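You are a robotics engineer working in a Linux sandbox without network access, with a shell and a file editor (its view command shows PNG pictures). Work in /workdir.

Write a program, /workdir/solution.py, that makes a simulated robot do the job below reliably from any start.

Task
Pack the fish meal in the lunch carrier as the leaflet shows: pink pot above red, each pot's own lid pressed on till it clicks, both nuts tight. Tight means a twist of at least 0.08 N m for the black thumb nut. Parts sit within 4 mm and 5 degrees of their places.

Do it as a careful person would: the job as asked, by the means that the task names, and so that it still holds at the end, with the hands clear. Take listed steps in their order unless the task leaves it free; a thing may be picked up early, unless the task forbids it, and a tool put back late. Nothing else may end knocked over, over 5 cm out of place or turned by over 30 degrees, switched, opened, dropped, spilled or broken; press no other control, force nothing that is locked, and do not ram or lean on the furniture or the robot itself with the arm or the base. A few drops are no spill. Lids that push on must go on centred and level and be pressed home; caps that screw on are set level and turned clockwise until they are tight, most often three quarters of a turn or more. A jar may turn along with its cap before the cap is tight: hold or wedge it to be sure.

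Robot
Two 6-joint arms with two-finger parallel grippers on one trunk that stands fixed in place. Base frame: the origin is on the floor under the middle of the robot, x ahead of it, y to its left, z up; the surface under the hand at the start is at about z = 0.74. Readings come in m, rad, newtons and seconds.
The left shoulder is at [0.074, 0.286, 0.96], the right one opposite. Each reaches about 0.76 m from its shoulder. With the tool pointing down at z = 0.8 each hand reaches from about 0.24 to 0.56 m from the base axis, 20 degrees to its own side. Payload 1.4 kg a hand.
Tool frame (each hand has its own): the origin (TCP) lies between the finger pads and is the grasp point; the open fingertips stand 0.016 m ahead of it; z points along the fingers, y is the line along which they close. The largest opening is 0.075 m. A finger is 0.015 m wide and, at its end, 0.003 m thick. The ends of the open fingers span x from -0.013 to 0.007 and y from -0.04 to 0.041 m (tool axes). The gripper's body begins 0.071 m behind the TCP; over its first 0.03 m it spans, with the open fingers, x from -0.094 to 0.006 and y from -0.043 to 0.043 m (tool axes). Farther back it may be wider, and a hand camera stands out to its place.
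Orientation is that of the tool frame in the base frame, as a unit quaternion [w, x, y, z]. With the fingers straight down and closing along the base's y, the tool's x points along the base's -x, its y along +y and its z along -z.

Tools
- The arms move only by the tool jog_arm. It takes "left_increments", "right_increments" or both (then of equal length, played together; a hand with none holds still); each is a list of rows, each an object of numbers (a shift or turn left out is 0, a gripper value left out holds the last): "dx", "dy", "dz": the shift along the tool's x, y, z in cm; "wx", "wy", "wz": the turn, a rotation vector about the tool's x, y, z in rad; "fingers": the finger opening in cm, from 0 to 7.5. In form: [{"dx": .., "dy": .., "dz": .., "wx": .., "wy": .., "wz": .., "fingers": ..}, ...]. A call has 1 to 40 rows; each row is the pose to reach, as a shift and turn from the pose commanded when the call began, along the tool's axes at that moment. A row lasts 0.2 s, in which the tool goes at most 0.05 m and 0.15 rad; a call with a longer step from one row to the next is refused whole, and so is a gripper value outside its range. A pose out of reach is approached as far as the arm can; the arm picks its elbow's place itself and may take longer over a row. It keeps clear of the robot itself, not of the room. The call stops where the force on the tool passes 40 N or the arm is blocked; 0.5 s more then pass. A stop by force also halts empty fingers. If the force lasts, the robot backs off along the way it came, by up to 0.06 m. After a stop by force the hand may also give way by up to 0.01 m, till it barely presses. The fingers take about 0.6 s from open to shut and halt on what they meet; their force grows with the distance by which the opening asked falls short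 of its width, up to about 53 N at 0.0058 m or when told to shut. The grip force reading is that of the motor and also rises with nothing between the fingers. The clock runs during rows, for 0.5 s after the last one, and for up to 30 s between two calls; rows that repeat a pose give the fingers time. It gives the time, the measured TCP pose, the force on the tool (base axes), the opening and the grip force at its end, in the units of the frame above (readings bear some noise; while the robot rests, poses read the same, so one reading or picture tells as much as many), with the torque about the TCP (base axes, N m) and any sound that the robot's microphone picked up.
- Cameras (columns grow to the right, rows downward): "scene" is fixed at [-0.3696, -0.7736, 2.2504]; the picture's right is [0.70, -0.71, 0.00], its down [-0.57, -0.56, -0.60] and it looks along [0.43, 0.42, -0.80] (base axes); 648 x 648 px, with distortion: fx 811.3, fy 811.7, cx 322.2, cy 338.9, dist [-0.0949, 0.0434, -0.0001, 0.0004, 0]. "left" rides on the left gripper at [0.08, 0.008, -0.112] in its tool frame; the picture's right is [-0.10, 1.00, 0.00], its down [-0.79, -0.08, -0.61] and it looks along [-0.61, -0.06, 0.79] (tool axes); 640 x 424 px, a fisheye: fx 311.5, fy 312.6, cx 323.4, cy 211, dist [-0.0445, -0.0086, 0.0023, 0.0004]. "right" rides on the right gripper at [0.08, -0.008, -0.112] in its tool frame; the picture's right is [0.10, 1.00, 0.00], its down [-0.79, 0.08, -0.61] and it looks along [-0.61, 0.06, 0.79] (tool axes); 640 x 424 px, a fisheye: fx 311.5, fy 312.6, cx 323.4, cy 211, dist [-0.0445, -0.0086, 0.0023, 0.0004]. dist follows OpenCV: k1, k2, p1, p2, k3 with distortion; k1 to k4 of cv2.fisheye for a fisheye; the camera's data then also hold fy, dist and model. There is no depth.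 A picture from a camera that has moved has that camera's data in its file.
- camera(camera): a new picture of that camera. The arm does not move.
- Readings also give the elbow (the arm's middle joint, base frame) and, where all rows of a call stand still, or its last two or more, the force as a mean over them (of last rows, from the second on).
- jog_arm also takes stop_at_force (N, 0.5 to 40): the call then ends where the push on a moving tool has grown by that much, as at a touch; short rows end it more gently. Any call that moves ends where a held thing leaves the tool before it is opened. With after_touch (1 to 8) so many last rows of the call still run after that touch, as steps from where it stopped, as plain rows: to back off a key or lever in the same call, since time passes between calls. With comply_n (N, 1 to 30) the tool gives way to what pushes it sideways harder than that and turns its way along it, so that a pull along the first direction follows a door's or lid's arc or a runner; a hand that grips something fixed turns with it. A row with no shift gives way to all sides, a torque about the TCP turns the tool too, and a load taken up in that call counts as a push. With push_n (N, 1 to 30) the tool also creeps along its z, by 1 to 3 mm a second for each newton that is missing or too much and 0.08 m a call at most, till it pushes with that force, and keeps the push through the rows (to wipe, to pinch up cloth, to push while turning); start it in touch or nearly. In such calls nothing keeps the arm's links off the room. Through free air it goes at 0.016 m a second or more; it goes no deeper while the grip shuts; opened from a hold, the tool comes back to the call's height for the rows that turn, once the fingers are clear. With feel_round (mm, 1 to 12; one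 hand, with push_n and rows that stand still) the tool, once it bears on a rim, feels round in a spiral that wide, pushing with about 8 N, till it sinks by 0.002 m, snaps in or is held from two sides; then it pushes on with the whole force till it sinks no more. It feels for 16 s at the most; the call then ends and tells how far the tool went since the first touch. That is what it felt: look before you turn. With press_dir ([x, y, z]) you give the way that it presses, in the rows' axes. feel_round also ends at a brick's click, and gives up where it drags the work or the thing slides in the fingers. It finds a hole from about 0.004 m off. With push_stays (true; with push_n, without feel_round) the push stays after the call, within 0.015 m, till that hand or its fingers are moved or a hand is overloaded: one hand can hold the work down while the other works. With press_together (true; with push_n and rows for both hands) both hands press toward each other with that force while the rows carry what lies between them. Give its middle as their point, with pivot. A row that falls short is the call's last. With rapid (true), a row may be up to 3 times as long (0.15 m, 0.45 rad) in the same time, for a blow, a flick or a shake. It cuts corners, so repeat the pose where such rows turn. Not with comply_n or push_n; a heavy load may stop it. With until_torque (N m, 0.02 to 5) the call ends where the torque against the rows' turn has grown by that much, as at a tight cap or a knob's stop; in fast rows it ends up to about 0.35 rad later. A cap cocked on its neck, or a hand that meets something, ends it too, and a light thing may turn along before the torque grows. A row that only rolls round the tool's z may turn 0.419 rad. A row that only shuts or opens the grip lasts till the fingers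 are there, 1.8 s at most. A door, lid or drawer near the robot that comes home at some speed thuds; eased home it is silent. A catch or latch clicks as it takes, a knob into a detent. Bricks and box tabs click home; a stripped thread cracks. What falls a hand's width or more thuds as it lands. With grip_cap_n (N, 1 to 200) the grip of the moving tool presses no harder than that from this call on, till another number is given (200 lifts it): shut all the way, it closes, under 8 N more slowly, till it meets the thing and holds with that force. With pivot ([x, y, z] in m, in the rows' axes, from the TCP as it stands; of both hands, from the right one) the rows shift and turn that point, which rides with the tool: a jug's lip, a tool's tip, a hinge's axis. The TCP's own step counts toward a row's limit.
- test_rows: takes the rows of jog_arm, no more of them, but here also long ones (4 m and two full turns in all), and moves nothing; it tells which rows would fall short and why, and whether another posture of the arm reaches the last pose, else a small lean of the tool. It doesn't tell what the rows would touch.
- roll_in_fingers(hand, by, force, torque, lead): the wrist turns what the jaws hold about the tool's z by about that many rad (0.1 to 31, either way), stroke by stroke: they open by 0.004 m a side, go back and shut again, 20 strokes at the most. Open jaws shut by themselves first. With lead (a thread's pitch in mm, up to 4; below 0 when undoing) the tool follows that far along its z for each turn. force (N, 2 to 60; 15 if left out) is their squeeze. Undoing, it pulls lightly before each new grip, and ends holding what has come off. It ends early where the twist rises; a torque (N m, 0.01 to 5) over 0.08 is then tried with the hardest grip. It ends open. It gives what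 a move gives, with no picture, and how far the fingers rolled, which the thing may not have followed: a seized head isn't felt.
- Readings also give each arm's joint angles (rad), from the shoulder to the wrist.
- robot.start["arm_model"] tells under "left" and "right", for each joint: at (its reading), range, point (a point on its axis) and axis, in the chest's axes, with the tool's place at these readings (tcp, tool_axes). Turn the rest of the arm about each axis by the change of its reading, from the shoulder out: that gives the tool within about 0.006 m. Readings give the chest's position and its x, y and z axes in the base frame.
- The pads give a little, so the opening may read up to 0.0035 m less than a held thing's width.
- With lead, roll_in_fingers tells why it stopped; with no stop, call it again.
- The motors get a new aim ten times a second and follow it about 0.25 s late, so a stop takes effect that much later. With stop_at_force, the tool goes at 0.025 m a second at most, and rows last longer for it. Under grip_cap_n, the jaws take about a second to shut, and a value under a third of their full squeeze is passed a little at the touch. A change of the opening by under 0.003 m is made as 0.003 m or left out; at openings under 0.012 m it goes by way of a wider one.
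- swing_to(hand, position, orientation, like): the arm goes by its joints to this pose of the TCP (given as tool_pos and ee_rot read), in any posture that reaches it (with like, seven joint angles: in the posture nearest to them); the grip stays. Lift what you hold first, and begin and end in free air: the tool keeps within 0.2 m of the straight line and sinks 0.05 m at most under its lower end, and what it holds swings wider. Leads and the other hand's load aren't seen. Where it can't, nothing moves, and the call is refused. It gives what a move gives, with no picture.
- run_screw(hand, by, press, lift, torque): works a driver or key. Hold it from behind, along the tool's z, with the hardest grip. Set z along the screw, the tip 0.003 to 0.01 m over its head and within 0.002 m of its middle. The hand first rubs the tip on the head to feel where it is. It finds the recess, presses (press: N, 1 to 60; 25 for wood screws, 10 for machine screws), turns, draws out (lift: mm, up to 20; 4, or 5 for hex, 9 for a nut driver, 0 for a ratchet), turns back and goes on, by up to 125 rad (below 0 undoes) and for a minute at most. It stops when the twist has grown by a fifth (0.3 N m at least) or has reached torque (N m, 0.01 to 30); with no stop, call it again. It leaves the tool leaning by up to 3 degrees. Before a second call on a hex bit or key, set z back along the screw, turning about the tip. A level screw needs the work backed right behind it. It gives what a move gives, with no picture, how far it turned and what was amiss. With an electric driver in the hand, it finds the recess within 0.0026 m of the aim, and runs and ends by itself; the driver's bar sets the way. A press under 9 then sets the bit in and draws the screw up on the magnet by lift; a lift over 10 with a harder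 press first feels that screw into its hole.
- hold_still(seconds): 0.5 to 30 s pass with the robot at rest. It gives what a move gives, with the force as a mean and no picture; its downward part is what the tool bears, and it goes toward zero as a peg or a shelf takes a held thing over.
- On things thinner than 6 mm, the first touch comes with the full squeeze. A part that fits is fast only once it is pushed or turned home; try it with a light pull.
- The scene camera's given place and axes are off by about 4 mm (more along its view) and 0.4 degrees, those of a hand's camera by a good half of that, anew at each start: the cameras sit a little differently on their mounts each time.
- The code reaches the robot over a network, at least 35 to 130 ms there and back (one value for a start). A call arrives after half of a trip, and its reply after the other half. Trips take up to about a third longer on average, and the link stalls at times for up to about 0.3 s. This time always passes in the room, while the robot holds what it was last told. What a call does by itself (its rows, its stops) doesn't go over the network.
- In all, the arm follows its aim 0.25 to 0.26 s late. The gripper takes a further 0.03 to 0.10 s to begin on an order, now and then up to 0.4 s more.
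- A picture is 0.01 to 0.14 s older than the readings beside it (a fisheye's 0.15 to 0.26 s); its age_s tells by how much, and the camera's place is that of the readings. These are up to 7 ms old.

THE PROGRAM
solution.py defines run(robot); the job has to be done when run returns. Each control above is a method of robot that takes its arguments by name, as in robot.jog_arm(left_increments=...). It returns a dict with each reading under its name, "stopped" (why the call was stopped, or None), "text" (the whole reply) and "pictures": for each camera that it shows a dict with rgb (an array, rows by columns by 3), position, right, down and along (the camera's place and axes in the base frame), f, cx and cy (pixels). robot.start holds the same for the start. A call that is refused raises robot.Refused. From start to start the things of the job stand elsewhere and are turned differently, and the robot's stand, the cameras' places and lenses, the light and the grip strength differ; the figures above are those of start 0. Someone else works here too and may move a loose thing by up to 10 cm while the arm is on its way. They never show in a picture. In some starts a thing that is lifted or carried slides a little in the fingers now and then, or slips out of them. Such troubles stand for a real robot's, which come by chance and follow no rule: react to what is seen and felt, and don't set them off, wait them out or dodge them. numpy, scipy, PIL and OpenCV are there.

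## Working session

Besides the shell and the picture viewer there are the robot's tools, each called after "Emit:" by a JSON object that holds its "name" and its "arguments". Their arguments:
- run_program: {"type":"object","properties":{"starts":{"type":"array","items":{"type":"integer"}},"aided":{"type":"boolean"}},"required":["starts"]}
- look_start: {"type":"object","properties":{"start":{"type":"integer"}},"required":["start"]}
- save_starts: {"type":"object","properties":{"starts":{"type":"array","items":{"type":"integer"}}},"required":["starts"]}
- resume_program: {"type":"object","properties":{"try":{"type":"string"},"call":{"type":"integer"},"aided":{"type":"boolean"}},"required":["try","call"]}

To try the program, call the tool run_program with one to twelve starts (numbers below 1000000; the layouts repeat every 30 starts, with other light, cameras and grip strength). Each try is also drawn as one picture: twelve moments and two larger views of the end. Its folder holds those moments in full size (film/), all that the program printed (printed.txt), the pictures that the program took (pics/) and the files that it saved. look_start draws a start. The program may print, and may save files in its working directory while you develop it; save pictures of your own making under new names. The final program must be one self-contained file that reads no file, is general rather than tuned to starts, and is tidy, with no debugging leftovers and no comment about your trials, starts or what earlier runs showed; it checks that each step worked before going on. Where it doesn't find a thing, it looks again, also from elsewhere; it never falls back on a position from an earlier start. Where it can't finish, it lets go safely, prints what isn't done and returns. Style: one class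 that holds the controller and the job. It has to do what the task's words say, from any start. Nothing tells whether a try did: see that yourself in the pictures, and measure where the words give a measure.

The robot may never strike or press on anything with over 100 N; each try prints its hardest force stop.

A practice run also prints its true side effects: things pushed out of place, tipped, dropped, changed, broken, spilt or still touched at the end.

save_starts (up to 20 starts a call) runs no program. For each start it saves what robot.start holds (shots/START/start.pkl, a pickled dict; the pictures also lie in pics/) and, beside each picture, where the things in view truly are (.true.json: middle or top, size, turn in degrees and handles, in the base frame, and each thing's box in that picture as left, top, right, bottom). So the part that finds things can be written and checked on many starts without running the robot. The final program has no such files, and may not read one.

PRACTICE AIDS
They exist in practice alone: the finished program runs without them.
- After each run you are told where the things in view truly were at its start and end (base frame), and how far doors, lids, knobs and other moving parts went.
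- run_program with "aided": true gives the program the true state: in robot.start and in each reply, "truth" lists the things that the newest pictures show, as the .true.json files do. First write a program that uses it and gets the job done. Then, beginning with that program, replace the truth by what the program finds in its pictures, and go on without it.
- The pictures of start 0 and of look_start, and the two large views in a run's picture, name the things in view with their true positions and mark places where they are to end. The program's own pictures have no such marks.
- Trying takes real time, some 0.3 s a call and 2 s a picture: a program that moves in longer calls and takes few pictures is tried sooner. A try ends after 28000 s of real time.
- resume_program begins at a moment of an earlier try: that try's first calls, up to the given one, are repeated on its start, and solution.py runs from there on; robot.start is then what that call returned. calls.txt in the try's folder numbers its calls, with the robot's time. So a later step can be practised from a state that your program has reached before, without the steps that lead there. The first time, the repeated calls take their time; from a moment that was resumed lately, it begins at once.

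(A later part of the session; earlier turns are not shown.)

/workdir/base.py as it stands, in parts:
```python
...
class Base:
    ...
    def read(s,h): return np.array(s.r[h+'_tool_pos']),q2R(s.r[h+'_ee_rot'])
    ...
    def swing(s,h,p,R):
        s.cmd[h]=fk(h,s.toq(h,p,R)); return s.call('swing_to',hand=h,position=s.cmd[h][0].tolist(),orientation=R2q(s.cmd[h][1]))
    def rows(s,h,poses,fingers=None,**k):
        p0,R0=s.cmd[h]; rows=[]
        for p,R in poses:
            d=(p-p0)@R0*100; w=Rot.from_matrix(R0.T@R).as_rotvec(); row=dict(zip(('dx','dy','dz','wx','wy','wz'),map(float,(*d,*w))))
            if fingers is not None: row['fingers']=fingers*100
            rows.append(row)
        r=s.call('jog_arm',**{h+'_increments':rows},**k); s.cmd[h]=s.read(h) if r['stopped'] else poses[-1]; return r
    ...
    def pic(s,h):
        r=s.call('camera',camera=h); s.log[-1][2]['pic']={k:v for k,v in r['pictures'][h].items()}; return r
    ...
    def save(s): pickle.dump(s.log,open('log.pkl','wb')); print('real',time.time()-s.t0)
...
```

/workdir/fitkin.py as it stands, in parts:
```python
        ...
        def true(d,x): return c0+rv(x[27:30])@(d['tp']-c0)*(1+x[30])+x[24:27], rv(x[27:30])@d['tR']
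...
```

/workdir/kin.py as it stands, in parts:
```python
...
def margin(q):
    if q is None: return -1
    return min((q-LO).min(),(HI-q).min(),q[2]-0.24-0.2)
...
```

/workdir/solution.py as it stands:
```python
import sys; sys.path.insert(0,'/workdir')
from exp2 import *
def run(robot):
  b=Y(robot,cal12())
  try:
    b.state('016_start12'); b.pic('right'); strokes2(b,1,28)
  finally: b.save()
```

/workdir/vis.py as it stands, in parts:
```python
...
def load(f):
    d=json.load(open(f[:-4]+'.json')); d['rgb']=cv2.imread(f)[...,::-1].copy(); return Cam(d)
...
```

Emit:
{"name": "resume_program", "arguments": {"try": "016_start12", "call": 688, "aided": true}}

```text
start 12: the program crashed; ended at 846 s after 99 calls; force stops 0; side effects: none; picture: runs/017_start12/film.png
truly, at the start (base frame, m): carrier frame middle [0.463, -0.008, 0.833], turned 177.0 degrees; rice tier middle [0.472, 0.404, 0.769], turned -49.0 degrees; cup tier middle [0.462, 0.263, 0.769], turned -49.0 degrees; cup tier middle [0.313, 0.416, 0.769], turned -49.0 degrees; red dip pot middle [0.507, -0.303, 0.76], turned -90.0 degrees; yellow dip pot middle [0.606, -0.275, 0.756], turned -162.0 degrees; pink dip pot middle [0.462, -0.37, 0.76], turned -90.0 degrees; green dip pot middle [0.462, -0.237, 0.76], turned -90.0 degrees; round carrier cover middle [0.303, 0.274, 0.754], turned -94.0 degrees; carrier handle middle [0.277, -0.23, 0.765], turned -90.0 degrees; red dip lid middle [0.367, -0.237, 0.749], turned -90.0 degrees; yellow dip lid middle [0.367, -0.37, 0.749], turned -90.0 degrees; pink dip lid middle [0.412, -0.17, 0.749], turned -90.0 degrees; green dip lid middle [0.412, -0.303, 0.749], turned -90.0 degrees; black thumb nut middle [0.196,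 -0.247, 0.747], turned -157.0 degrees; black thumb nut middle [0.257, -0.37, 0.751], turned -90.0 degrees
truly, at the end (base frame, m): carrier frame middle [0.361, -0.017, 0.833], turned 124.0 degrees; rice tier middle [0.361, -0.018, 0.773], turned -56.0 degrees; cup tier middle [0.36, -0.018, 0.819], turned -56.0 degrees; cup tier middle [0.36, -0.018, 0.865], turned -56.0 degrees; round carrier cover middle [0.361, -0.017, 0.896], turned -100.0 degrees; carrier handle middle [0.361, -0.017, 0.928], turned -57.0 degrees; black thumb nut middle [0.196, -0.247, 0.747], turned -157.0 degrees; black thumb nut middle [0.401, -0.077, 0.919], turned 51.0 degrees; right lunch tray middle [0.392, -0.27, 0.745], turned -90.0 degrees; lunch carrier leaflet middle [0.67, 0.03, 0.873], turned -90.0 degrees; left lunch tray middle [0.387, 0.339, 0.745], turned -94.0 degrees
] 0.012 2.1 [0.413, -0.064, 0.919] 60.0 [0.912, 0.927] [0.364, -0.012, 0.833] 133.0 812.6
20 z 0.9284 [ 15.   5.  -4.  24. -55.   7.] [0.02, -0.02, -0.01] 0.0165 3.7 [0.409, -0.068, 0.919] 58.0 [0.912, 0.927] [0.363, -0.013, 0.834] 130.0 823.1
 * 93 jog_arm stopped in row 16 (right hand): the held thing left the tool; the commanded pose is now the measured one ['stopped in row 16 (right hand): the held thing left the tool; the commanded pose is now the measured one']
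21 z 0.9314 [0. 0. 0. 0. 0. 0.] [-0.02, -0.02, -0.02] 0.0 37.2 [0.407, -0.071, 0.919] 56.0 [0.912, 0.927] [0.363, -0.014, 0.833] 128.0 834.1
 * 97 jog_arm stopped in row 14 (right hand): the held thing left the tool; the commanded pose is now the measured one ['stopped in row 14 (right hand): the held thing left the tool; the commanded pose is now the measured one']
22 z 0.9300 [0. 0. 0. 0. 0. 0.] [-0.03, -0.03, 0.01] 0.0 15.0 [0.401, -0.077, 0.919] 51.0 [0.912, 0.927] [0.361, -0.017, 0.833] 124.0 844.7
real 502.5292501449585
Traceback (most recent call last):
  File "solution.py", line 6, in run
    b.state('016_start12'); b.pic('right'); strokes2(b,1,28)
                                            ~~~~~~~~^^^^^^^^
  File "/workdir/exp2.py", line 171, in strokes2
    b.grip(h,0.036); c=np.array(b.tr(name,P)['centre']); arc(c,-A,A)
                                                         ~~~^^^^^^^^
  File "/workdir/exp2.py", line 166, in arc
    b.aim[h]=(c-R@off,R); return b.rows(h,Ps,**k)
                                 ~~~~~~^^^^^^^^^^
  File "/workdir/base.py", line 32, in rows
    r=s.call('jog_arm',**{h+'_increments':rows},**k); s.cmd[h]=s.read(h) if r['stopped'] else poses[-1]; return r
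  File "/workdir/exp2.py", line 13, in call
    r=super().call(name,**k)
  File "/workdir/exp.py", line 14, in call
    s.last=super().call(name,**k); return s.last
           ~~~~~~~~~~~~^^^^^^^^^^
  File "/workdir/base.py", line 19, in call
    r=getattr(s.robot,name)(**k); s.log.append((name,k,{a:b for a,b in r.items() if a!='pictures'}))
Refused: row 1 steps farther than a row can; nothing moved
```

```bash
cd /workdir && cut -c1-200 runs/017_start12/printed.txt | head -20
```

```text
    nut ([0.417, -0.058, 0.925], -32.0, 0, [0.917, 0.932])
0 z 0.9336 [ 2.  4. -5.  7. -0. 12.] [-0.02, 0.0, 0.04] 0.0255 7.8 [0.417, -0.058, 0.925] -152.0 [0.917, 0.932] [0.365, -0.008, 0.833] 137.0 613.5
1 z 0.9326 [  1.  -4.   3.   3. -10.   3.] [0.05, -0.02, 0.01] 0.0252 11.6 [0.417, -0.058, 0.924] 87.0 [0.917, 0.932] [0.365, -0.009, 0.833] 136.0 624.5
2 z 0.9317 [  1.   7. -13.  18.  -9.   8.] [-0.1, 0.04, 0.03] 0.0253 7.0 [0.417, -0.058, 0.924] -33.0 [0.916, 0.931] [0.365, -0.009, 0.833] 136.0 634.9
3 z 0.9316 [-1.  2. -6.  8. -5.  9.] [0.01, -0.01, 0.03] 0.0253 10.4 [0.417, -0.058, 0.924] -153.0 [0.916, 0.931] [0.365, -0.009, 0.833] 136.0 645.3
4 z 0.9319 [ 0. -2.  1.  3. -9.  6.] [-0.03, 0.01, 0.06] 0.0253 5.8 [0.417, -0.058, 0.923] 87.0 [0.916, 0.931] [0.365, -0.009, 0.833] 136.0 655.7
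5 z 0.9309 [-0.  1. -4.  8. -6.  8.] [-0.07, 0.05, 0.05] 0.0253 6.8 [0.417, -0.058, 0.923] -33.0 [0.915, 0.93] [0.365, -0.009, 0.833] 136.0 665.9
6 z 0.9313 [ -1.   4.  -6.  11. -12.  10.] [-0.04, -0.09, 0.03] 0.0252 10.3 [0.417, -0.058, 0.923] -154.0 [0.915, 0.93] [0.365, -0.009, 0.833] 136.0 676.5
7 z 0.9317 [ 2.  3. -3.  7. -5.  9.] [-0.04, -0.04, 0.06] 0.0253 7.1 [0.417, -0.058, 0.922] 86.0 [0.915, 0.93] [0.365, -0.009, 0.833] 136.0 686.9
8 z 0.9299 [-3. -1.  1.  3. -9.  8.] [0.0, -0.01, 0.04] 0.0251 11.2 [0.417, -0.059, 0.922] -34.0 [0.914, 0.929] [0.365, -0.009, 0.833] 136.0 698.1
9 z 0.9308 [ 1.  3. -3.  7.  1.  8.] [-0.09, 0.01, 0.07] 0.0252 10.6 [0.417, -0.059, 0.922] -155.0 [0.914, 0.929] [0.365, -0.009, 0.833] 136.0 708.5
10 z 0.9306 [ 1.  2. -2.  7. -2.  9.] [-0.12, 0.11, 0.03] 0.0253 6.2 [0.417, -0.059, 0.921] 85.0 [0.914, 0.929] [0.365, -0.009, 0.833] 136.0 718.9
11 z 0.9288 [ 1.  2. -5.  7. -2.  5.] [0.05, -0.06, 0.02] 0.0251 11.7 [0.417, -0.059, 0.921] -35.0 [0.913, 0.928] [0.365, -0.009, 0.833] 136.0 729.6
12 z 0.9299 [ -3.   1.  -0.   3. -10.   3.] [-0.08, 0.01, 0.04] 0.0251 11.1 [0.417, -0.059, 0.921] -155.0 [0.913, 0.928] [0.365, -0.009, 0.833] 136.0 740.1
13 z 0.9302 [-1.  0.  3.  1. -2.  9.] [-0.03, 0.04, 0.01] 0.0253 7.0 [0.417, -0.059, 0.92] 85.0 [0.913, 0.928] [0.365, -0.009, 0.833] 136.0 750.3
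14 z 0.9284 [-1. -3.  4.  3. -5. 12.] [-0.07, -0.05, 0.05] 0.0251 11.0 [0.417, -0.059, 0.92] -35.0 [0.912, 0.927] [0.365, -0.009, 0.833] 136.0 761.0
15 z 0.9294 [-1.  1.  3.  3. -8.  9.] [-0.01, -0.02, 0.05] 0.0253 7.3 [0.417, -0.059, 0.92] -155.0 [0.912, 0.927] [0.365, -0.009, 0.833] 136.0 771.5
16 z 0.9276 [-1. -1. -2.  9. -8. 10.] [-0.07, 0.05, 0.1] 0.0251 10.0 [0.417, -0.059, 0.919] 85.0 [0.912, 0.927] [0.365, -0.009, 0.833] 136.0 781.9
17 z 0.9271 [ 1.  1. -2.  3. -5. 23.] [0.04, -0.02, 0.14] 0.0253 11.2 [0.416, -0.061, 0.919] 62.0 [0.912, 0.927] [0.365, -0.01, 0.833] 135.0 792.3
18 z 0.9275 [-2. -2.  3.  5. -8. 19.] [0.02, -0.02, 0.23] 0.0255 9.9 [0.416, -0.061, 0.919] 62.0 [0.912, 0.927] [0.365, -0.01, 0.833] 135.0 802.5
```

```bash
cd /workdir
python3 - <<'EOF'
import json,glob
import numpy as np
for i in range(20):
    T={}
    for c in ['scene','left','right']:
        j=json.load(open(f'shots/{i}/pics/000_{c}.true.json'))
        for k,v in j.items():
            if isinstance(v,list):
                for t in v:
                    if isinstance(t,dict) and 'name' in t: T[t['name'],tuple(t.get('centre',[]))]=t
    if i==0: print(j.keys())
    print(i,[(t['name'][:12],t['centre'],t['size'],t['yaw']) for t in T.values() if 'leaf' in t['name'] or 'tray' in t['name']],[(t['name'][-4:],t['tilt'],t['foot_top_z']) for t in T.values() if t.get('tilt',0)>0])
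import pickle
L=pickle.load(open('runs/017_start12/log.pkl','rb'))
for t in L[-1][2]['truth']:
    if 'leaf' in t['name'] or 'tray' in t['name'] or 'nut' in t['name']: print(t)
EOF
cat runs/007_start12/solution.py | head -50
```

```text
dict_keys(['time_s', 'things'])
0 [] []
1 [] [(' nut', 9, [0.742, 0.762])]
2 [] []
3 [] []
4 [] []
5 [] [(' nut', 7, [0.743, 0.762]), (' nut', 8, [0.743, 0.762])]
6 [] [(' nut', 7, [0.743, 0.762])]
7 [] []
8 [] [(' nut', 8, [0.742, 0.762])]
9 [] []
10 [] []
11 [] []
12 [] []
13 [] [(' nut', 7, [0.743, 0.762])]
14 [] [(' nut', 6, [0.743, 0.761])]
15 [] [(' nut', 7, [0.743, 0.761])]
16 [] []
17 [] []
18 [] []
19 [] [(' nut', 8, [0.742, 0.762])]
{'name': 'black thumb nut', 'centre': [0.196, -0.247, 0.747], 'size': [0.026, 0.026, 0.015], 'yaw': -157.0, 'tilt': 0, 'foot_top_z': [0.74, 0.755]}
{'name': 'black thumb nut', 'centre': [0.401, -0.077, 0.919], 'size': [0.026, 0.026, 0.015], 'yaw': 51.0, 'tilt': 0, 'foot_top_z': [0.912, 0.927]}
{'name': 'right lunch tray', 'centre': [0.392, -0.27, 0.745], 'size': [0.29, 0.34, 0.011], 'yaw': -90.0, 'tilt': 0, 'foot_top_z': [0.74, 0.751]}
{'name': 'lunch carrier leaflet', 'centre': [0.67, 0.03, 0.873], 'size': [0.42, 0.193, 0.265], 'yaw': -90.0, 'tilt': 0, 'foot_top_z': [0.74, 1.005]}
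{'name': 'left lunch tray', 'centre': [0.387, 0.339, 0.745], 'size': [0.29, 0.34, 0.011], 'yaw': -94.0, 'tilt': 0, 'foot_top_z': [0.74, 0.751]}
import sys; sys.path.insert(0,'/workdir')
from base import *
def run(robot):
  b=Base(robot,cal12()); h='right'
  try:
    b.swing('left',[0.35,0.3,1.0],tool_R(0,0))
    b.swing(h,[0.38,-0.2,0.97],tool_R(0.3,0.4)); rng=np.random.default_rng(0); R=tool_R(0.3,0.4)
    for gain in (0.5,1.0,0.7):
      for k in range(2):
        p=np.array([0.38,-0.2,0.97])+rng.normal(0,0.004,3); c=np.zeros(3); out=[]
        for i in range(6):
            b.move(h,p+c,R); e=p-b.pose(h)[0]; c+=gain*e; out.append(np.round(e*1e3,1).tolist())
        print(gain,out)
    print('real',time.time()-b.t0,b.r['t'])
    b.swing(h,[0.35,-0.14,0.98],tool_R(0,0))
    b.swing('left',[0.33,0.12,1.1],tool_R(-1.4,0.75)); b.call('hold_still',seconds=0.5)
    for az in (0,0.8,1.57,2.2,-0.8,-1.4):
        try: b.swing(h,[0.35,-0.14,0.98],tool_R(az,0))
        except Exception as e: print(e); continue
        b.call('hold_still',seconds=0.5); b.pic('left')
    b.swing('left',[0.35,0.3,1.0],tool_R(0,0))
    rod=np.array([0.463-0.072,-0.008+0.004,0]); R=tool_R(0.75,0.45)
    b.swing(h,rod+[0,0,0.98],R); b.grip(h,0.03); b.pic(h); b.move(h,rod+[0,0,0.90],hold=2); b.pic(h); b.show(h)
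    b.grip(h,0); b.show(h); b.pic(h)
    b.move(h,rod+[0,0,0.91],hold=2); b.show(h); b.pic(h); b.pic('scene')
    b.move(h,[0.36-0.041,0.059,0.91],Rz(-0.9)@R,step=0.01,hold=2); b.show(h); b.pic(h)
    b.move(h,[0.36-0.041,0.059,0.90],hold=2); b.grip(h,0.03); b.move(h,[0.36-0.041,0.059,0.98]); b.pic(h)
  finally: b.save()
```

```bash
cd /workdir
cat > solution.py <<'EOF'
import sys; sys.path.insert(0,'/workdir')
from base import *
d=np.radians
VIEWS=[(0.32,0.32,0.98,0,0,0),(0.29,0.33,0.95,80,5,-10),(0.42,0.38,0.92,55,25,0),(0.42,0.33,0.93,-5,18,0),(0.36,0.32,0.89,20,38,0),(0.34,0.22,0.98,-65,8,12),(0.33,0.13,1.0,-5,14,-10),(0.33,0.15,0.99,45,15,10)]
def pose(h,v):
    s=SG[h]; return np.array([v[0],s*v[1],v[2]]),Rz(-s*d(v[3]))@Rx(-s*d(v[5]))@Ry(-d(v[4]))@DOWN
def go(b,h,p,R):
    q0=ik(h,*b.cmd[h]); q1=ik(h,p,R); n=2
    while True:
        P=[fk(h,q0+(q1-q0)*t) for t in np.arange(n+1)/n]
        if all(np.linalg.norm(a[0]-c[0])<0.045 and Rot.from_matrix(a[1]@c[1].T).magnitude()<0.14 for a,c in zip(P,P[1:])): break
        n+=1
    b.rows(h,P[1:]+[P[-1]]*2)
def run(robot):
  b=Base(robot)
  try:
    for h in SG: b.swing(h,*b.read(h)); go(b,h,*pose(h,VIEWS[0]))
    for h in SG:
        for v in VIEWS: go(b,h,*pose(h,v)); b.pic(h); b.log[-1][2]['pic'].pop('rgb')
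        go(b,h,*pose(h,VIEWS[0]))
  finally: b.save()
EOF
python3 - <<'EOF'
from solution import *
import pickle
for h in ['right']:
    Q=[ik(h,*pose(h,v)) for v in VIEWS]
    for q in Q: print(q,margin(q))
    for a,b in zip(Q,Q[1:]+Q[:1]): print(min(fk(h,a+(b-a)*t)[0][2] for t in np.linspace(0,1,20)).round(3),end=' ')
for i in range(20):
    s=pickle.load(open(f'shots/{i}/start.pkl','rb')); print(np.round(s['left_tool_pos'],2),np.round(s['right_tool_pos'],2),end=';')
EOF
```

```text
[-0.0657  0.1231  1.6946  1.3239  1.5708 -0.0657] 0.21212003428044923
[ 0.0194 -0.3036  2.2031  1.0542  1.5186 -1.3796] 0.48180210610541696
[-0.2972  0.309   1.6972  0.9925  1.1571 -1.2271] 0.5435393216645834
[-0.083   0.2317  1.7579  0.8379  1.5721  0.004 ] 0.6981376427487991
[-0.1806 -0.183   2.4456  0.2857  1.2545 -0.4323] 0.6083768745279339
[ 0.1793 -0.1101  1.9346  1.0796  1.6531  1.3186] 0.45641144706260794
[0.6276 0.2426 1.4614 1.3621 1.8607 0.6824] 0.17392935324864434
[ 0.4161  0.1215  1.6496  1.1826  1.3183 -0.3223] 0.35336892125146324
0.95 0.92 0.92 0.89 0.89 0.98 0.99 0.98 [0.27 0.05 0.97] [ 0.33 -0.21  0.97];[0.26 0.06 1.  ] [ 0.34 -0.25  1.02];[0.27 0.04 0.97] [ 0.34 -0.27  0.97];[0.27 0.05 0.97] [ 0.21 -0.52  0.96];[0.27 0.05 0.97] [ 0.29 -0.27  0.96];[0.27 0.04 0.97] [ 0.3  -0.29  1.02];[0.27 0.03 0.97] [ 0.31 -0.3   0.96];[0.27 0.05 1.01] [ 0.2  -0.52  1.01];[0.27 0.04 0.97] [ 0.28 -0.28  1.03];[0.35 0.18 0.97] [ 0.31 -0.12  0.99];[0.27 0.05 0.97] [ 0.24 -0.49  1.03];[ 0.27 -0.03  0.97] [ 0.32 -0.42  0.97];[0.27 0.06 0.97] [ 0.32 -0.23  0.96];[0.27 0.06 0.96] [ 0.34 -0.19  0.97];[0.31 0.35 0.96] [ 0.28 -0.35  0.99];[0.28 0.44 0.96] [ 0.3  -0.14  0.99];[0.27 0.05 0.97] [ 0.31 -0.24  0.96];[0.3  0.13 1.  ] [ 0.25 -0.47  0.97];[0.25 0.1  1.02] [ 0.3  -0.14  1.01];[0.31 0.12 0.97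] [ 0.24 -0.48  0.96];
```

```bash
cd /workdir; ls; cat solution.py
```

```text
__pycache__
align.py
ba.py
base.py
caltest.py
exp.py
exp2.py
fitkin.py
fitkin2.py
fitkin3.py
fric.py
geo.py
geo2.py
kin.py
mont.py
pics
plot.py
pose0.py
runs
shots
solution.py
start0
tmp
vis.py
import sys; sys.path.insert(0,'/workdir')
from base import *
d=np.radians
VIEWS=[(0.32,0.32,0.98,0,0,0),(0.29,0.33,0.95,80,5,-10),(0.42,0.38,0.92,55,25,0),(0.42,0.33,0.93,-5,18,0),(0.36,0.32,0.89,20,38,0),(0.34,0.22,0.98,-65,8,12),(0.33,0.13,1.0,-5,14,-10),(0.33,0.15,0.99,45,15,10)]
def pose(h,v):
    s=SG[h]; return np.array([v[0],s*v[1],v[2]]),Rz(-s*d(v[3]))@Rx(-s*d(v[5]))@Ry(-d(v[4]))@DOWN
def go(b,h,p,R):
    q0=ik(h,*b.cmd[h]); q1=ik(h,p,R); n=2
    while True:
        P=[fk(h,q0+(q1-q0)*t) for t in np.arange(n+1)/n]
        if all(np.linalg.norm(a[0]-c[0])<0.045 and Rot.from_matrix(a[1]@c[1].T).magnitude()<0.14 for a,c in zip(P,P[1:])): break
        n+=1
    b.rows(h,P[1:]+[P[-1]]*2)
def run(robot):
  b=Base(robot)
  try:
    for h in SG: b.swing(h,*b.read(h)); go(b,h,*pose(h,VIEWS[0]))
    for h in SG:
        for v in VIEWS: go(b,h,*pose(h,v)); b.pic(h); b.log[-1][2]['pic'].pop('rgb')
        go(b,h,*pose(h,VIEWS[0]))
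  finally: b.save()
```

```bash
cd /workdir; cat kin.py vis.py base.py caltest.py
```

```text
import numpy as np
from scipy.spatial.transform import Rotation as Rot
def rv(v): return Rot.from_rotvec(v).as_matrix()
def Rx(a): return rv([a,0,0])
def Ry(a): return rv([0,a,0])
def Rz(a): return rv([0,0,a])
def q2R(q): return Rot.from_quat([q[1],q[2],q[3],q[0]]).as_matrix()
def R2q(R):
    q=Rot.from_matrix(R).as_quat(); return [float(q[3]),float(q[0]),float(q[1]),float(q[2])]
DOWN=np.diag([-1.,1,-1])
def tool_R(az,pitch,roll=0): return Rz(az)@Ry(-pitch)@DOWN@Rz(roll)
SG={'left':1,'right':-1}
LO=np.array([-2.583,-1.536,0.035,-1.536,0.035,-2.059]);HI=np.array([3.019,2.059,3.054,1.536,3.107,2.059])
def fk(side,q,full=False):
    s=SG[side]
    p=np.array([0.06,0.3*s,0.96]); R=Rz(-s*q[0]); P=[p];A=[np.array([0,0,-s*1.])]
    p=p+R@[0.02,0,0]; P.append(p);A.append(R[:,1]); R=R@Ry(q[1])
    p=p+R@[0,0,0.264]; P.append(p);A.append(R[:,1]); R=R@Ry(q[2]-np.pi/2)
    p=p+R@[0.245,0,0.06]; P.append(p);A.append(R[:,1]); R=R@Ry(q[3])
    p=p+R@[0.074,0,0]; P.append(p);A.append(s*R[:,2]); R=R@Rz(s*(q[4]-np.pi/2))
    P.append(p);A.append(-s*R[:,0]); R=R@Rx(-s*q[5])
    p=p+R@[0.1663,0,-0.044]; R=R@Ry(np.pi/2)
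    return (p,R,np.array(P),np.array(A)) if full else (p,R)
def ik(side,p,R):
    s=SG[side]
    w=p-R@[0.044,0,0.1663]-[0.06,0.3*s,0.96]
    az=np.arctan2(w[1],w[0]); M=Rz(-az)@R@Ry(-np.pi/2)
    z=M[:,0]; yaw=np.arcsin(np.clip(z[1],-1,1)); pit=np.arctan2(-z[2],z[0])
    if pit<-1.6: pit+=2*np.pi
    N=(Ry(pit)@Rz(yaw)).T@M; roll=np.arctan2(N[2,1],N[1,1])
    r=np.hypot(w[0],w[1])-0.02-0.074*np.cos(pit); h=w[2]+0.074*np.sin(pit)
    a,b=0.264,np.hypot(0.245,0.06); d=np.hypot(r,h)
    c=(d*d-a*a-b*b)/(2*a*b)
    if abs(c)>1: return None
    e=np.arccos(c); q2=np.arctan2(r,h)-np.arctan2(b*np.sin(e),a+b*np.cos(e)); q3=e+np.arctan2(0.06,0.245)
    return np.array([-s*az,q2,q3,pit-q2-q3+np.pi/2,np.pi/2+s*yaw,-s*roll])
def margin(q):
    if q is None: return -1
    return min((q-LO).min(),(HI-q).min(),q[2]-0.24-0.2)
if __name__=='__main__':
    import pickle
    np.set_printoptions(precision=4,suppress=True,linewidth=200)
    for s in ['left','right']:
      for i in [0,1,3,14,15]:
        d=pickle.load(open(f'shots/{i}/start.pkl','rb')); m=d['arm_model'][s]
        q=np.delete(m['at'],2); p,R=fk(s,q)
        print(p-m['tcp'],np.abs(R.T-m['tool_axes']).max(),ik(s,p,R)-q, p-d[s+'_tool_pos'],np.delete(d[s+'_joint angles'],2)-q)
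import numpy as np, cv2, json, os, glob
from kin import *
class Cam:
    def __init__(s,d):
        s.d=d; s.p=np.array(d['position'],float); R=np.array([d['right'],d['down'],d['along']],float).T
        u,_,v=np.linalg.svd(R); s.R=u@v
        s.f=np.array([d['f'],d['fy']]); s.c=np.array([d['cx'],d['cy']]); s.k=np.array(d['dist']); s.fish=d['model']=='fisheye'
        s.rgb=d.get('rgb')
    def pix(s,X):
        k=s.k
        if s.fish:
            r=np.hypot(X[...,0],X[...,1])+1e-12; t=np.arctan2(r,X[...,2]); t2=t*t
            return X[...,:2]*(t*(1+t2*(k[0]+t2*(k[1]+t2*(k[2]+t2*k[3]))))/r)[...,None]*s.f+s.c
        x=X[...,0]/X[...,2];y=X[...,1]/X[...,2];r2=x*x+y*y;g=1+r2*(k[0]+r2*(k[1]+r2*k[4]))
        return np.stack([x*g+2*k[2]*x*y+k[3]*(r2+2*x*x),y*g+k[2]*(r2+2*y*y)+2*k[3]*x*y],-1)*s.f+s.c
    def proj(s,P): return s.pix((np.asarray(P)-s.p)@s.R)
    def rayc(s,uv):
        m=(np.asarray(uv,float)-s.c)/s.f; td=np.linalg.norm(m,axis=-1)+1e-12; t=td.copy(); k=s.k
        for _ in range(8):
            t2=t*t; t=td/((1+t2*(k[0]+t2*(k[1]+t2*(k[2]+t2*k[3])))) if s.fish else (1+t2*(k[0]+t2*k[1])))
        if not s.fish: t=np.arctan(t)
        return np.concatenate([m*(np.sin(t)/td)[...,None],np.cos(t)[...,None]],-1)
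    def ray(s,uv): return s.rayc(uv)@s.R.T
    def hit(s,uv,z):
        d=s.ray(uv); return s.p+d*((z-s.p[2])/d[...,2])[...,None]
def load(f):
    d=json.load(open(f[:-4]+'.json')); d['rgb']=cv2.imread(f)[...,::-1].copy(); return Cam(d)
def circ(c,r,z,n=60):
    a=np.linspace(0,2*np.pi,n,endpoint=False); return np.stack([c[0]+r*np.cos(a),c[1]+r*np.sin(a),np.full(n,z)],-1)
def truth(i):
    T={}
    for c in ['scene','left','right']:
        for t in json.load(open(f'/workdir/shots/{i}/pics/000_{c}.true.json'))['things']: T[(t['name'],tuple(t['centre']))]=t
    return list(T.values())
def dots(im,uv,col,s=1):
    for u in uv:
        if np.isfinite(u).all() and abs(u).max()<5000: cv2.circle(im,tuple(np.round(((u+.5)*s-.5)*16).astype(int)),12,col,-1,cv2.LINE_AA,4)
"""Experiment harness with fixed calibration (dev only)."""
import sys,time,pickle
sys.path.insert(0,'/workdir')
from vis import *
np.set_printoptions(precision=4,suppress=True,linewidth=200)
class Base:
    def __init__(s,robot,cal=None):
        s.robot=robot; s.r=robot.start; s.log=[]; s.cal=cal or {h:np.zeros(15) for h in SG}
        s.cmd={h:s.read(h) for h in SG}; s.t0=time.time()
    def read(s,h): return np.array(s.r[h+'_tool_pos']),q2R(s.r[h+'_ee_rot'])
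    def q(s,h): return ik(h,*s.read(h))
    def pose(s,h):
        p,R=fk(h,s.q(h)+s.cal[h][:6]); return p+s.cal[h][6:9],R
    def toq(s,h,p,R):
        q=ik(h,np.array(p)-s.cal[h][6:9],R)
        if q is None: raise RuntimeError(f'no reach {h} {p}')
        return q-s.cal[h][:6]
    def call(s,name,**k):
        r=getattr(s.robot,name)(**k); s.log.append((name,k,{a:b for a,b in r.items() if a!='pictures'}))
        if 't' in r: s.r=r
        extra=[l for l in r['text'].split('\n') if not l.startswith(('t:','left_','right_','chest','left joints','right joints','taken'))]
        if r['stopped'] or extra: print(' *',len(s.log),name,r['stopped'],extra)
        return r
    def swing(s,h,p,R):
        s.cmd[h]=fk(h,s.toq(h,p,R)); return s.call('swing_to',hand=h,position=s.cmd[h][0].tolist(),orientation=R2q(s.cmd[h][1]))
    def rows(s,h,poses,fingers=None,**k):
        p0,R0=s.cmd[h]; rows=[]
        for p,R in poses:
            d=(p-p0)@R0*100; w=Rot.from_matrix(R0.T@R).as_rotvec(); row=dict(zip(('dx','dy','dz','wx','wy','wz'),map(float,(*d,*w))))
            if fingers is not None: row['fingers']=fingers*100
            rows.append(row)
        r=s.call('jog_arm',**{h+'_increments':rows},**k); s.cmd[h]=s.read(h) if r['stopped'] else poses[-1]; return r
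    def move(s,h,p,R=None,step=0.03,hold=0,**k):
        p0,R0=fk(h,ik(h,*s.cmd[h])+s.cal[h][:6]); p0=p0+s.cal[h][6:9]; R=R0 if R is None else R; p=np.array(p,float)
        w=Rot.from_matrix(R@R0.T).as_rotvec(); n=int(max(np.linalg.norm(p-p0)/step,np.linalg.norm(w)/0.12))+1
        P=[fk(h,s.toq(h,p0+(p-p0)*t,rv(w*t)@R0)) for t in np.arange(1,n+1)/n]; P+=[P[-1]]*hold
        for i in range(0,len(P),40):
            r=s.rows(h,P[i:i+40],**k)
            if r['stopped']: break
        return r
    def grip(s,h,w,**k): return s.rows(h,[s.cmd[h]]*2,fingers=w,**k)
    def pic(s,h):
        r=s.call('camera',camera=h); s.log[-1][2]['pic']={k:v for k,v in r['pictures'][h].items()}; return r
    def show(s,h,tag=''):
        p,R=s.pose(h); print(tag,'t',s.r['t'],'p',p,'F',s.r[h+'_ft_force'],'T',s.r[h+'_ft_torque'],'w',s.r[h+'_gripper_width'],s.r[h+'_grasp_force'])
    def save(s): pickle.dump(s.log,open('log.pkl','wb')); print('real',time.time()-s.t0)
def cal12():
    r=np.radians
    return {'left':np.r_[r([-0.48,0.24,0.38,3.52,-2.29,2.19]),np.array([16.35+2.5,2.3+2,-4.09])/1e3,np.array([-1.02,-0.56,-2.65])/1e3,r([-0.08,-0.35,0])],
            'right':np.r_[r([0.15,0.33,0.2,1.88,0.8,1.81]),np.array([6.8+2.5,-0.55,-3.58])/1e3,np.array([-1.55,1.03,0.26])/1e3,r([0,-0.09,0])]}
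MOUNT={h:(np.array([.0795,.0078*SG[h],-.1114]),Rot.from_euler('ZYX',[90+5.6*SG[h],0,-37.73],degrees=True).as_matrix()) for h in SG}
def logpics(run,cal):
    L=pickle.load(open(f'runs/{run}/log.pkl','rb')); out=[]; r=None
    for n,k,rep in L:
        if 't' in rep: r=rep
        if n=='camera':
            c=Cam(rep['pic']); h=k['camera']; c.h=h; c.r=r; c.tool={}
            for g in SG:
                p,R=fk(g,ik(g,np.array(r[g+'_tool_pos']),q2R(r[g+'_ee_rot']))+cal[g][:6]); c.tool[g]=(p+cal[g][6:9],R)
            if h!='scene':
                R=c.R@MOUNT[h][1].T; p,R=fk(h,ik(h,c.p-R@MOUNT[h][0],R)+cal[h][:6]); p=p+cal[h][6:9]; c.tool[h]=(p,R)
                c.p=p+R@(MOUNT[h][0]+cal[h][9:12]); c.R=R@rv(cal[h][12:15])@MOUNT[h][1]
            out.append(c)
    return out
def rect(c,o,ex,ey,xr,yr,s=3000,grid=0.02,gam=1):
    X,Y=np.meshgrid(np.arange(xr[0],xr[1],1/s),np.arange(yr[0],yr[1],1/s)); uv=c.proj(np.array(o)+X[...,None]*ex+Y[...,None]*ey).astype(np.float32)
    im=cv2.remap(c.rgb[...,::-1].copy(),uv[...,0],uv[...,1],cv2.INTER_CUBIC); im=(255*(im/255)**gam).astype(np.uint8)
    if grid:
        for x in np.arange(np.ceil(xr[0]/grid),xr[1]/grid)*grid:
            u=int(round((x-xr[0])*s)); im[::4,u:u+1]=(0,255,255); cv2.putText(im,'%d'%round(x*1e3),(u+1,im.shape[0]-3),0,0.35,(0,255,255))
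        for y in np.arange(np.ceil(yr[0]/grid),yr[1]/grid)*grid:
            u=int(round((y-yr[0])*s)); im[u:u+1,::4]=(0,255,255); cv2.putText(im,'%d'%round(y*1e3),(1,u-2),0,0.35,(0,255,255))
    return im
from fitkin import *
import time
np.set_printoptions(precision=2)
SD=np.r_[np.radians([.5,.4,.5,3,2.5,3]),[.01,.01,.006],[.002]*3,[.004]*3]
NZ=np.radians([.1,.1,.12,.17,.14,.12])
def campose(d,x,n=0):
    p,R=fk(d['h'],d['q']+x[:6]+n); return p+x[6:9]+R@(d['cp']+x[9:12]),R@rv(x[12:15])@d['cR']
def calib(D):
    M=[]
    for i in range(len(D)):
        for j in range(i):
            A,B=D[i]['f'],D[j]['f']; S=A[0]@B[0].T; b=S.argmax(1); r=np.arange(len(b)); s1=S[r,b]; mut=S.argmax(0)[b]==r; S[r,b]=0
            ok=mut&((1-s1)<0.55*(1-S.max(1))); M+=[(i,j,*u,*v) for u,v in zip(A[1][ok],B[1][b[ok]])]
    M=np.array(M); I,Jx=M[:,0].astype(int),M[:,1].astype(int); n=len(D); sd=np.r_[SD,SD,np.tile(NZ,n)]
    def poses(z):
        x=z*sd; P=[campose(d,x[15*(d['h']=='left'):][:15],x[30+6*i:36+6*i]) for i,d in enumerate(D)]
        return np.array([a[0] for a in P]),np.array([a[1] for a in P])
    def res(P,R):
        u=np.einsum('nij,nj->ni',R[I],M[:,2:5]); v=np.einsum('nij,nj->ni',R[Jx],M[:,5:]); t=P[I]-P[Jx]; a=np.cross(t,u); b=np.cross(t,v)
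        return (a*v).sum(1)/np.sqrt((a*a).sum(1)+(b*b).sum(1))
    z=np.zeros(len(sd))
    for it in range(16):
        s=max(0.04*0.7**it,0.0012); e=res(*poses(z)); J=np.array([(res(*poses(z+d*1e-4))-e)/1e-4 for d in np.eye(len(z))]).T
        w=1/(1+(e/s)**2)**2/(2*s)**2; z-=np.linalg.solve(J.T@(J*w[:,None])+np.eye(len(z)),J.T@(w*e)+z)
    return (z*sd)[:30],len(M),(np.abs(e)<0.002).mean()
sift=cv2.SIFT_create(1200,contrastThreshold=0.012,enable_precise_upscale=True); rng=np.random.default_rng(0)
for run in ['005_start0','005_start12']:
    L=pickle.load(open(f'runs/{run}/log.pkl','rb')); D=data(run)
    for d in D:
        c=Cam(L[d['i']]['pic']); m=np.load(f'tmp/mask_{run}_{d["h"]}.npy'); m[:150,100:540]=0; m=1-cv2.dilate(m,np.ones((15,15)))
        k,de=sift.detectAndCompute(cv2.cvtColor(c.rgb,cv2.COLOR_RGB2GRAY),m); d['f']=(np.sqrt(de/de.sum(1,keepdims=True)),c.rayc(np.array([x.pt for x in k])))
    for t in range(4):
        S=[]
        for h in ('left','right'):
            c=[d for d in D if d['h']==h]; S+=[c[i] for i in rng.choice(len(c),7,False)]
        t0=time.time(); x,n,q=calib(S); P=[campose(d,x[15*(d['h']=='left'):][:15]) for d in D]
        A=np.array([p[0] for p in P]);B=np.array([d['tp'] for d in D]); G=Rot.align_vectors(B-B.mean(0),A-A.mean(0))[0]
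        ep=G.apply(A-A.mean(0))-(B-B.mean(0)); er=np.array([Rot.from_matrix(G.as_matrix()@p[1]@d['tR'].T).as_rotvec() for p,d in zip(P,D)])
        print(run,n,round(q,2),'gauge',G.as_rotvec(True),(B.mean(0)-A.mean(0))*1e3,'rms',np.sqrt((ep**2).mean(0))*1e3,np.degrees(np.sqrt((er**2).mean(0))),round(time.time()-t0))
```

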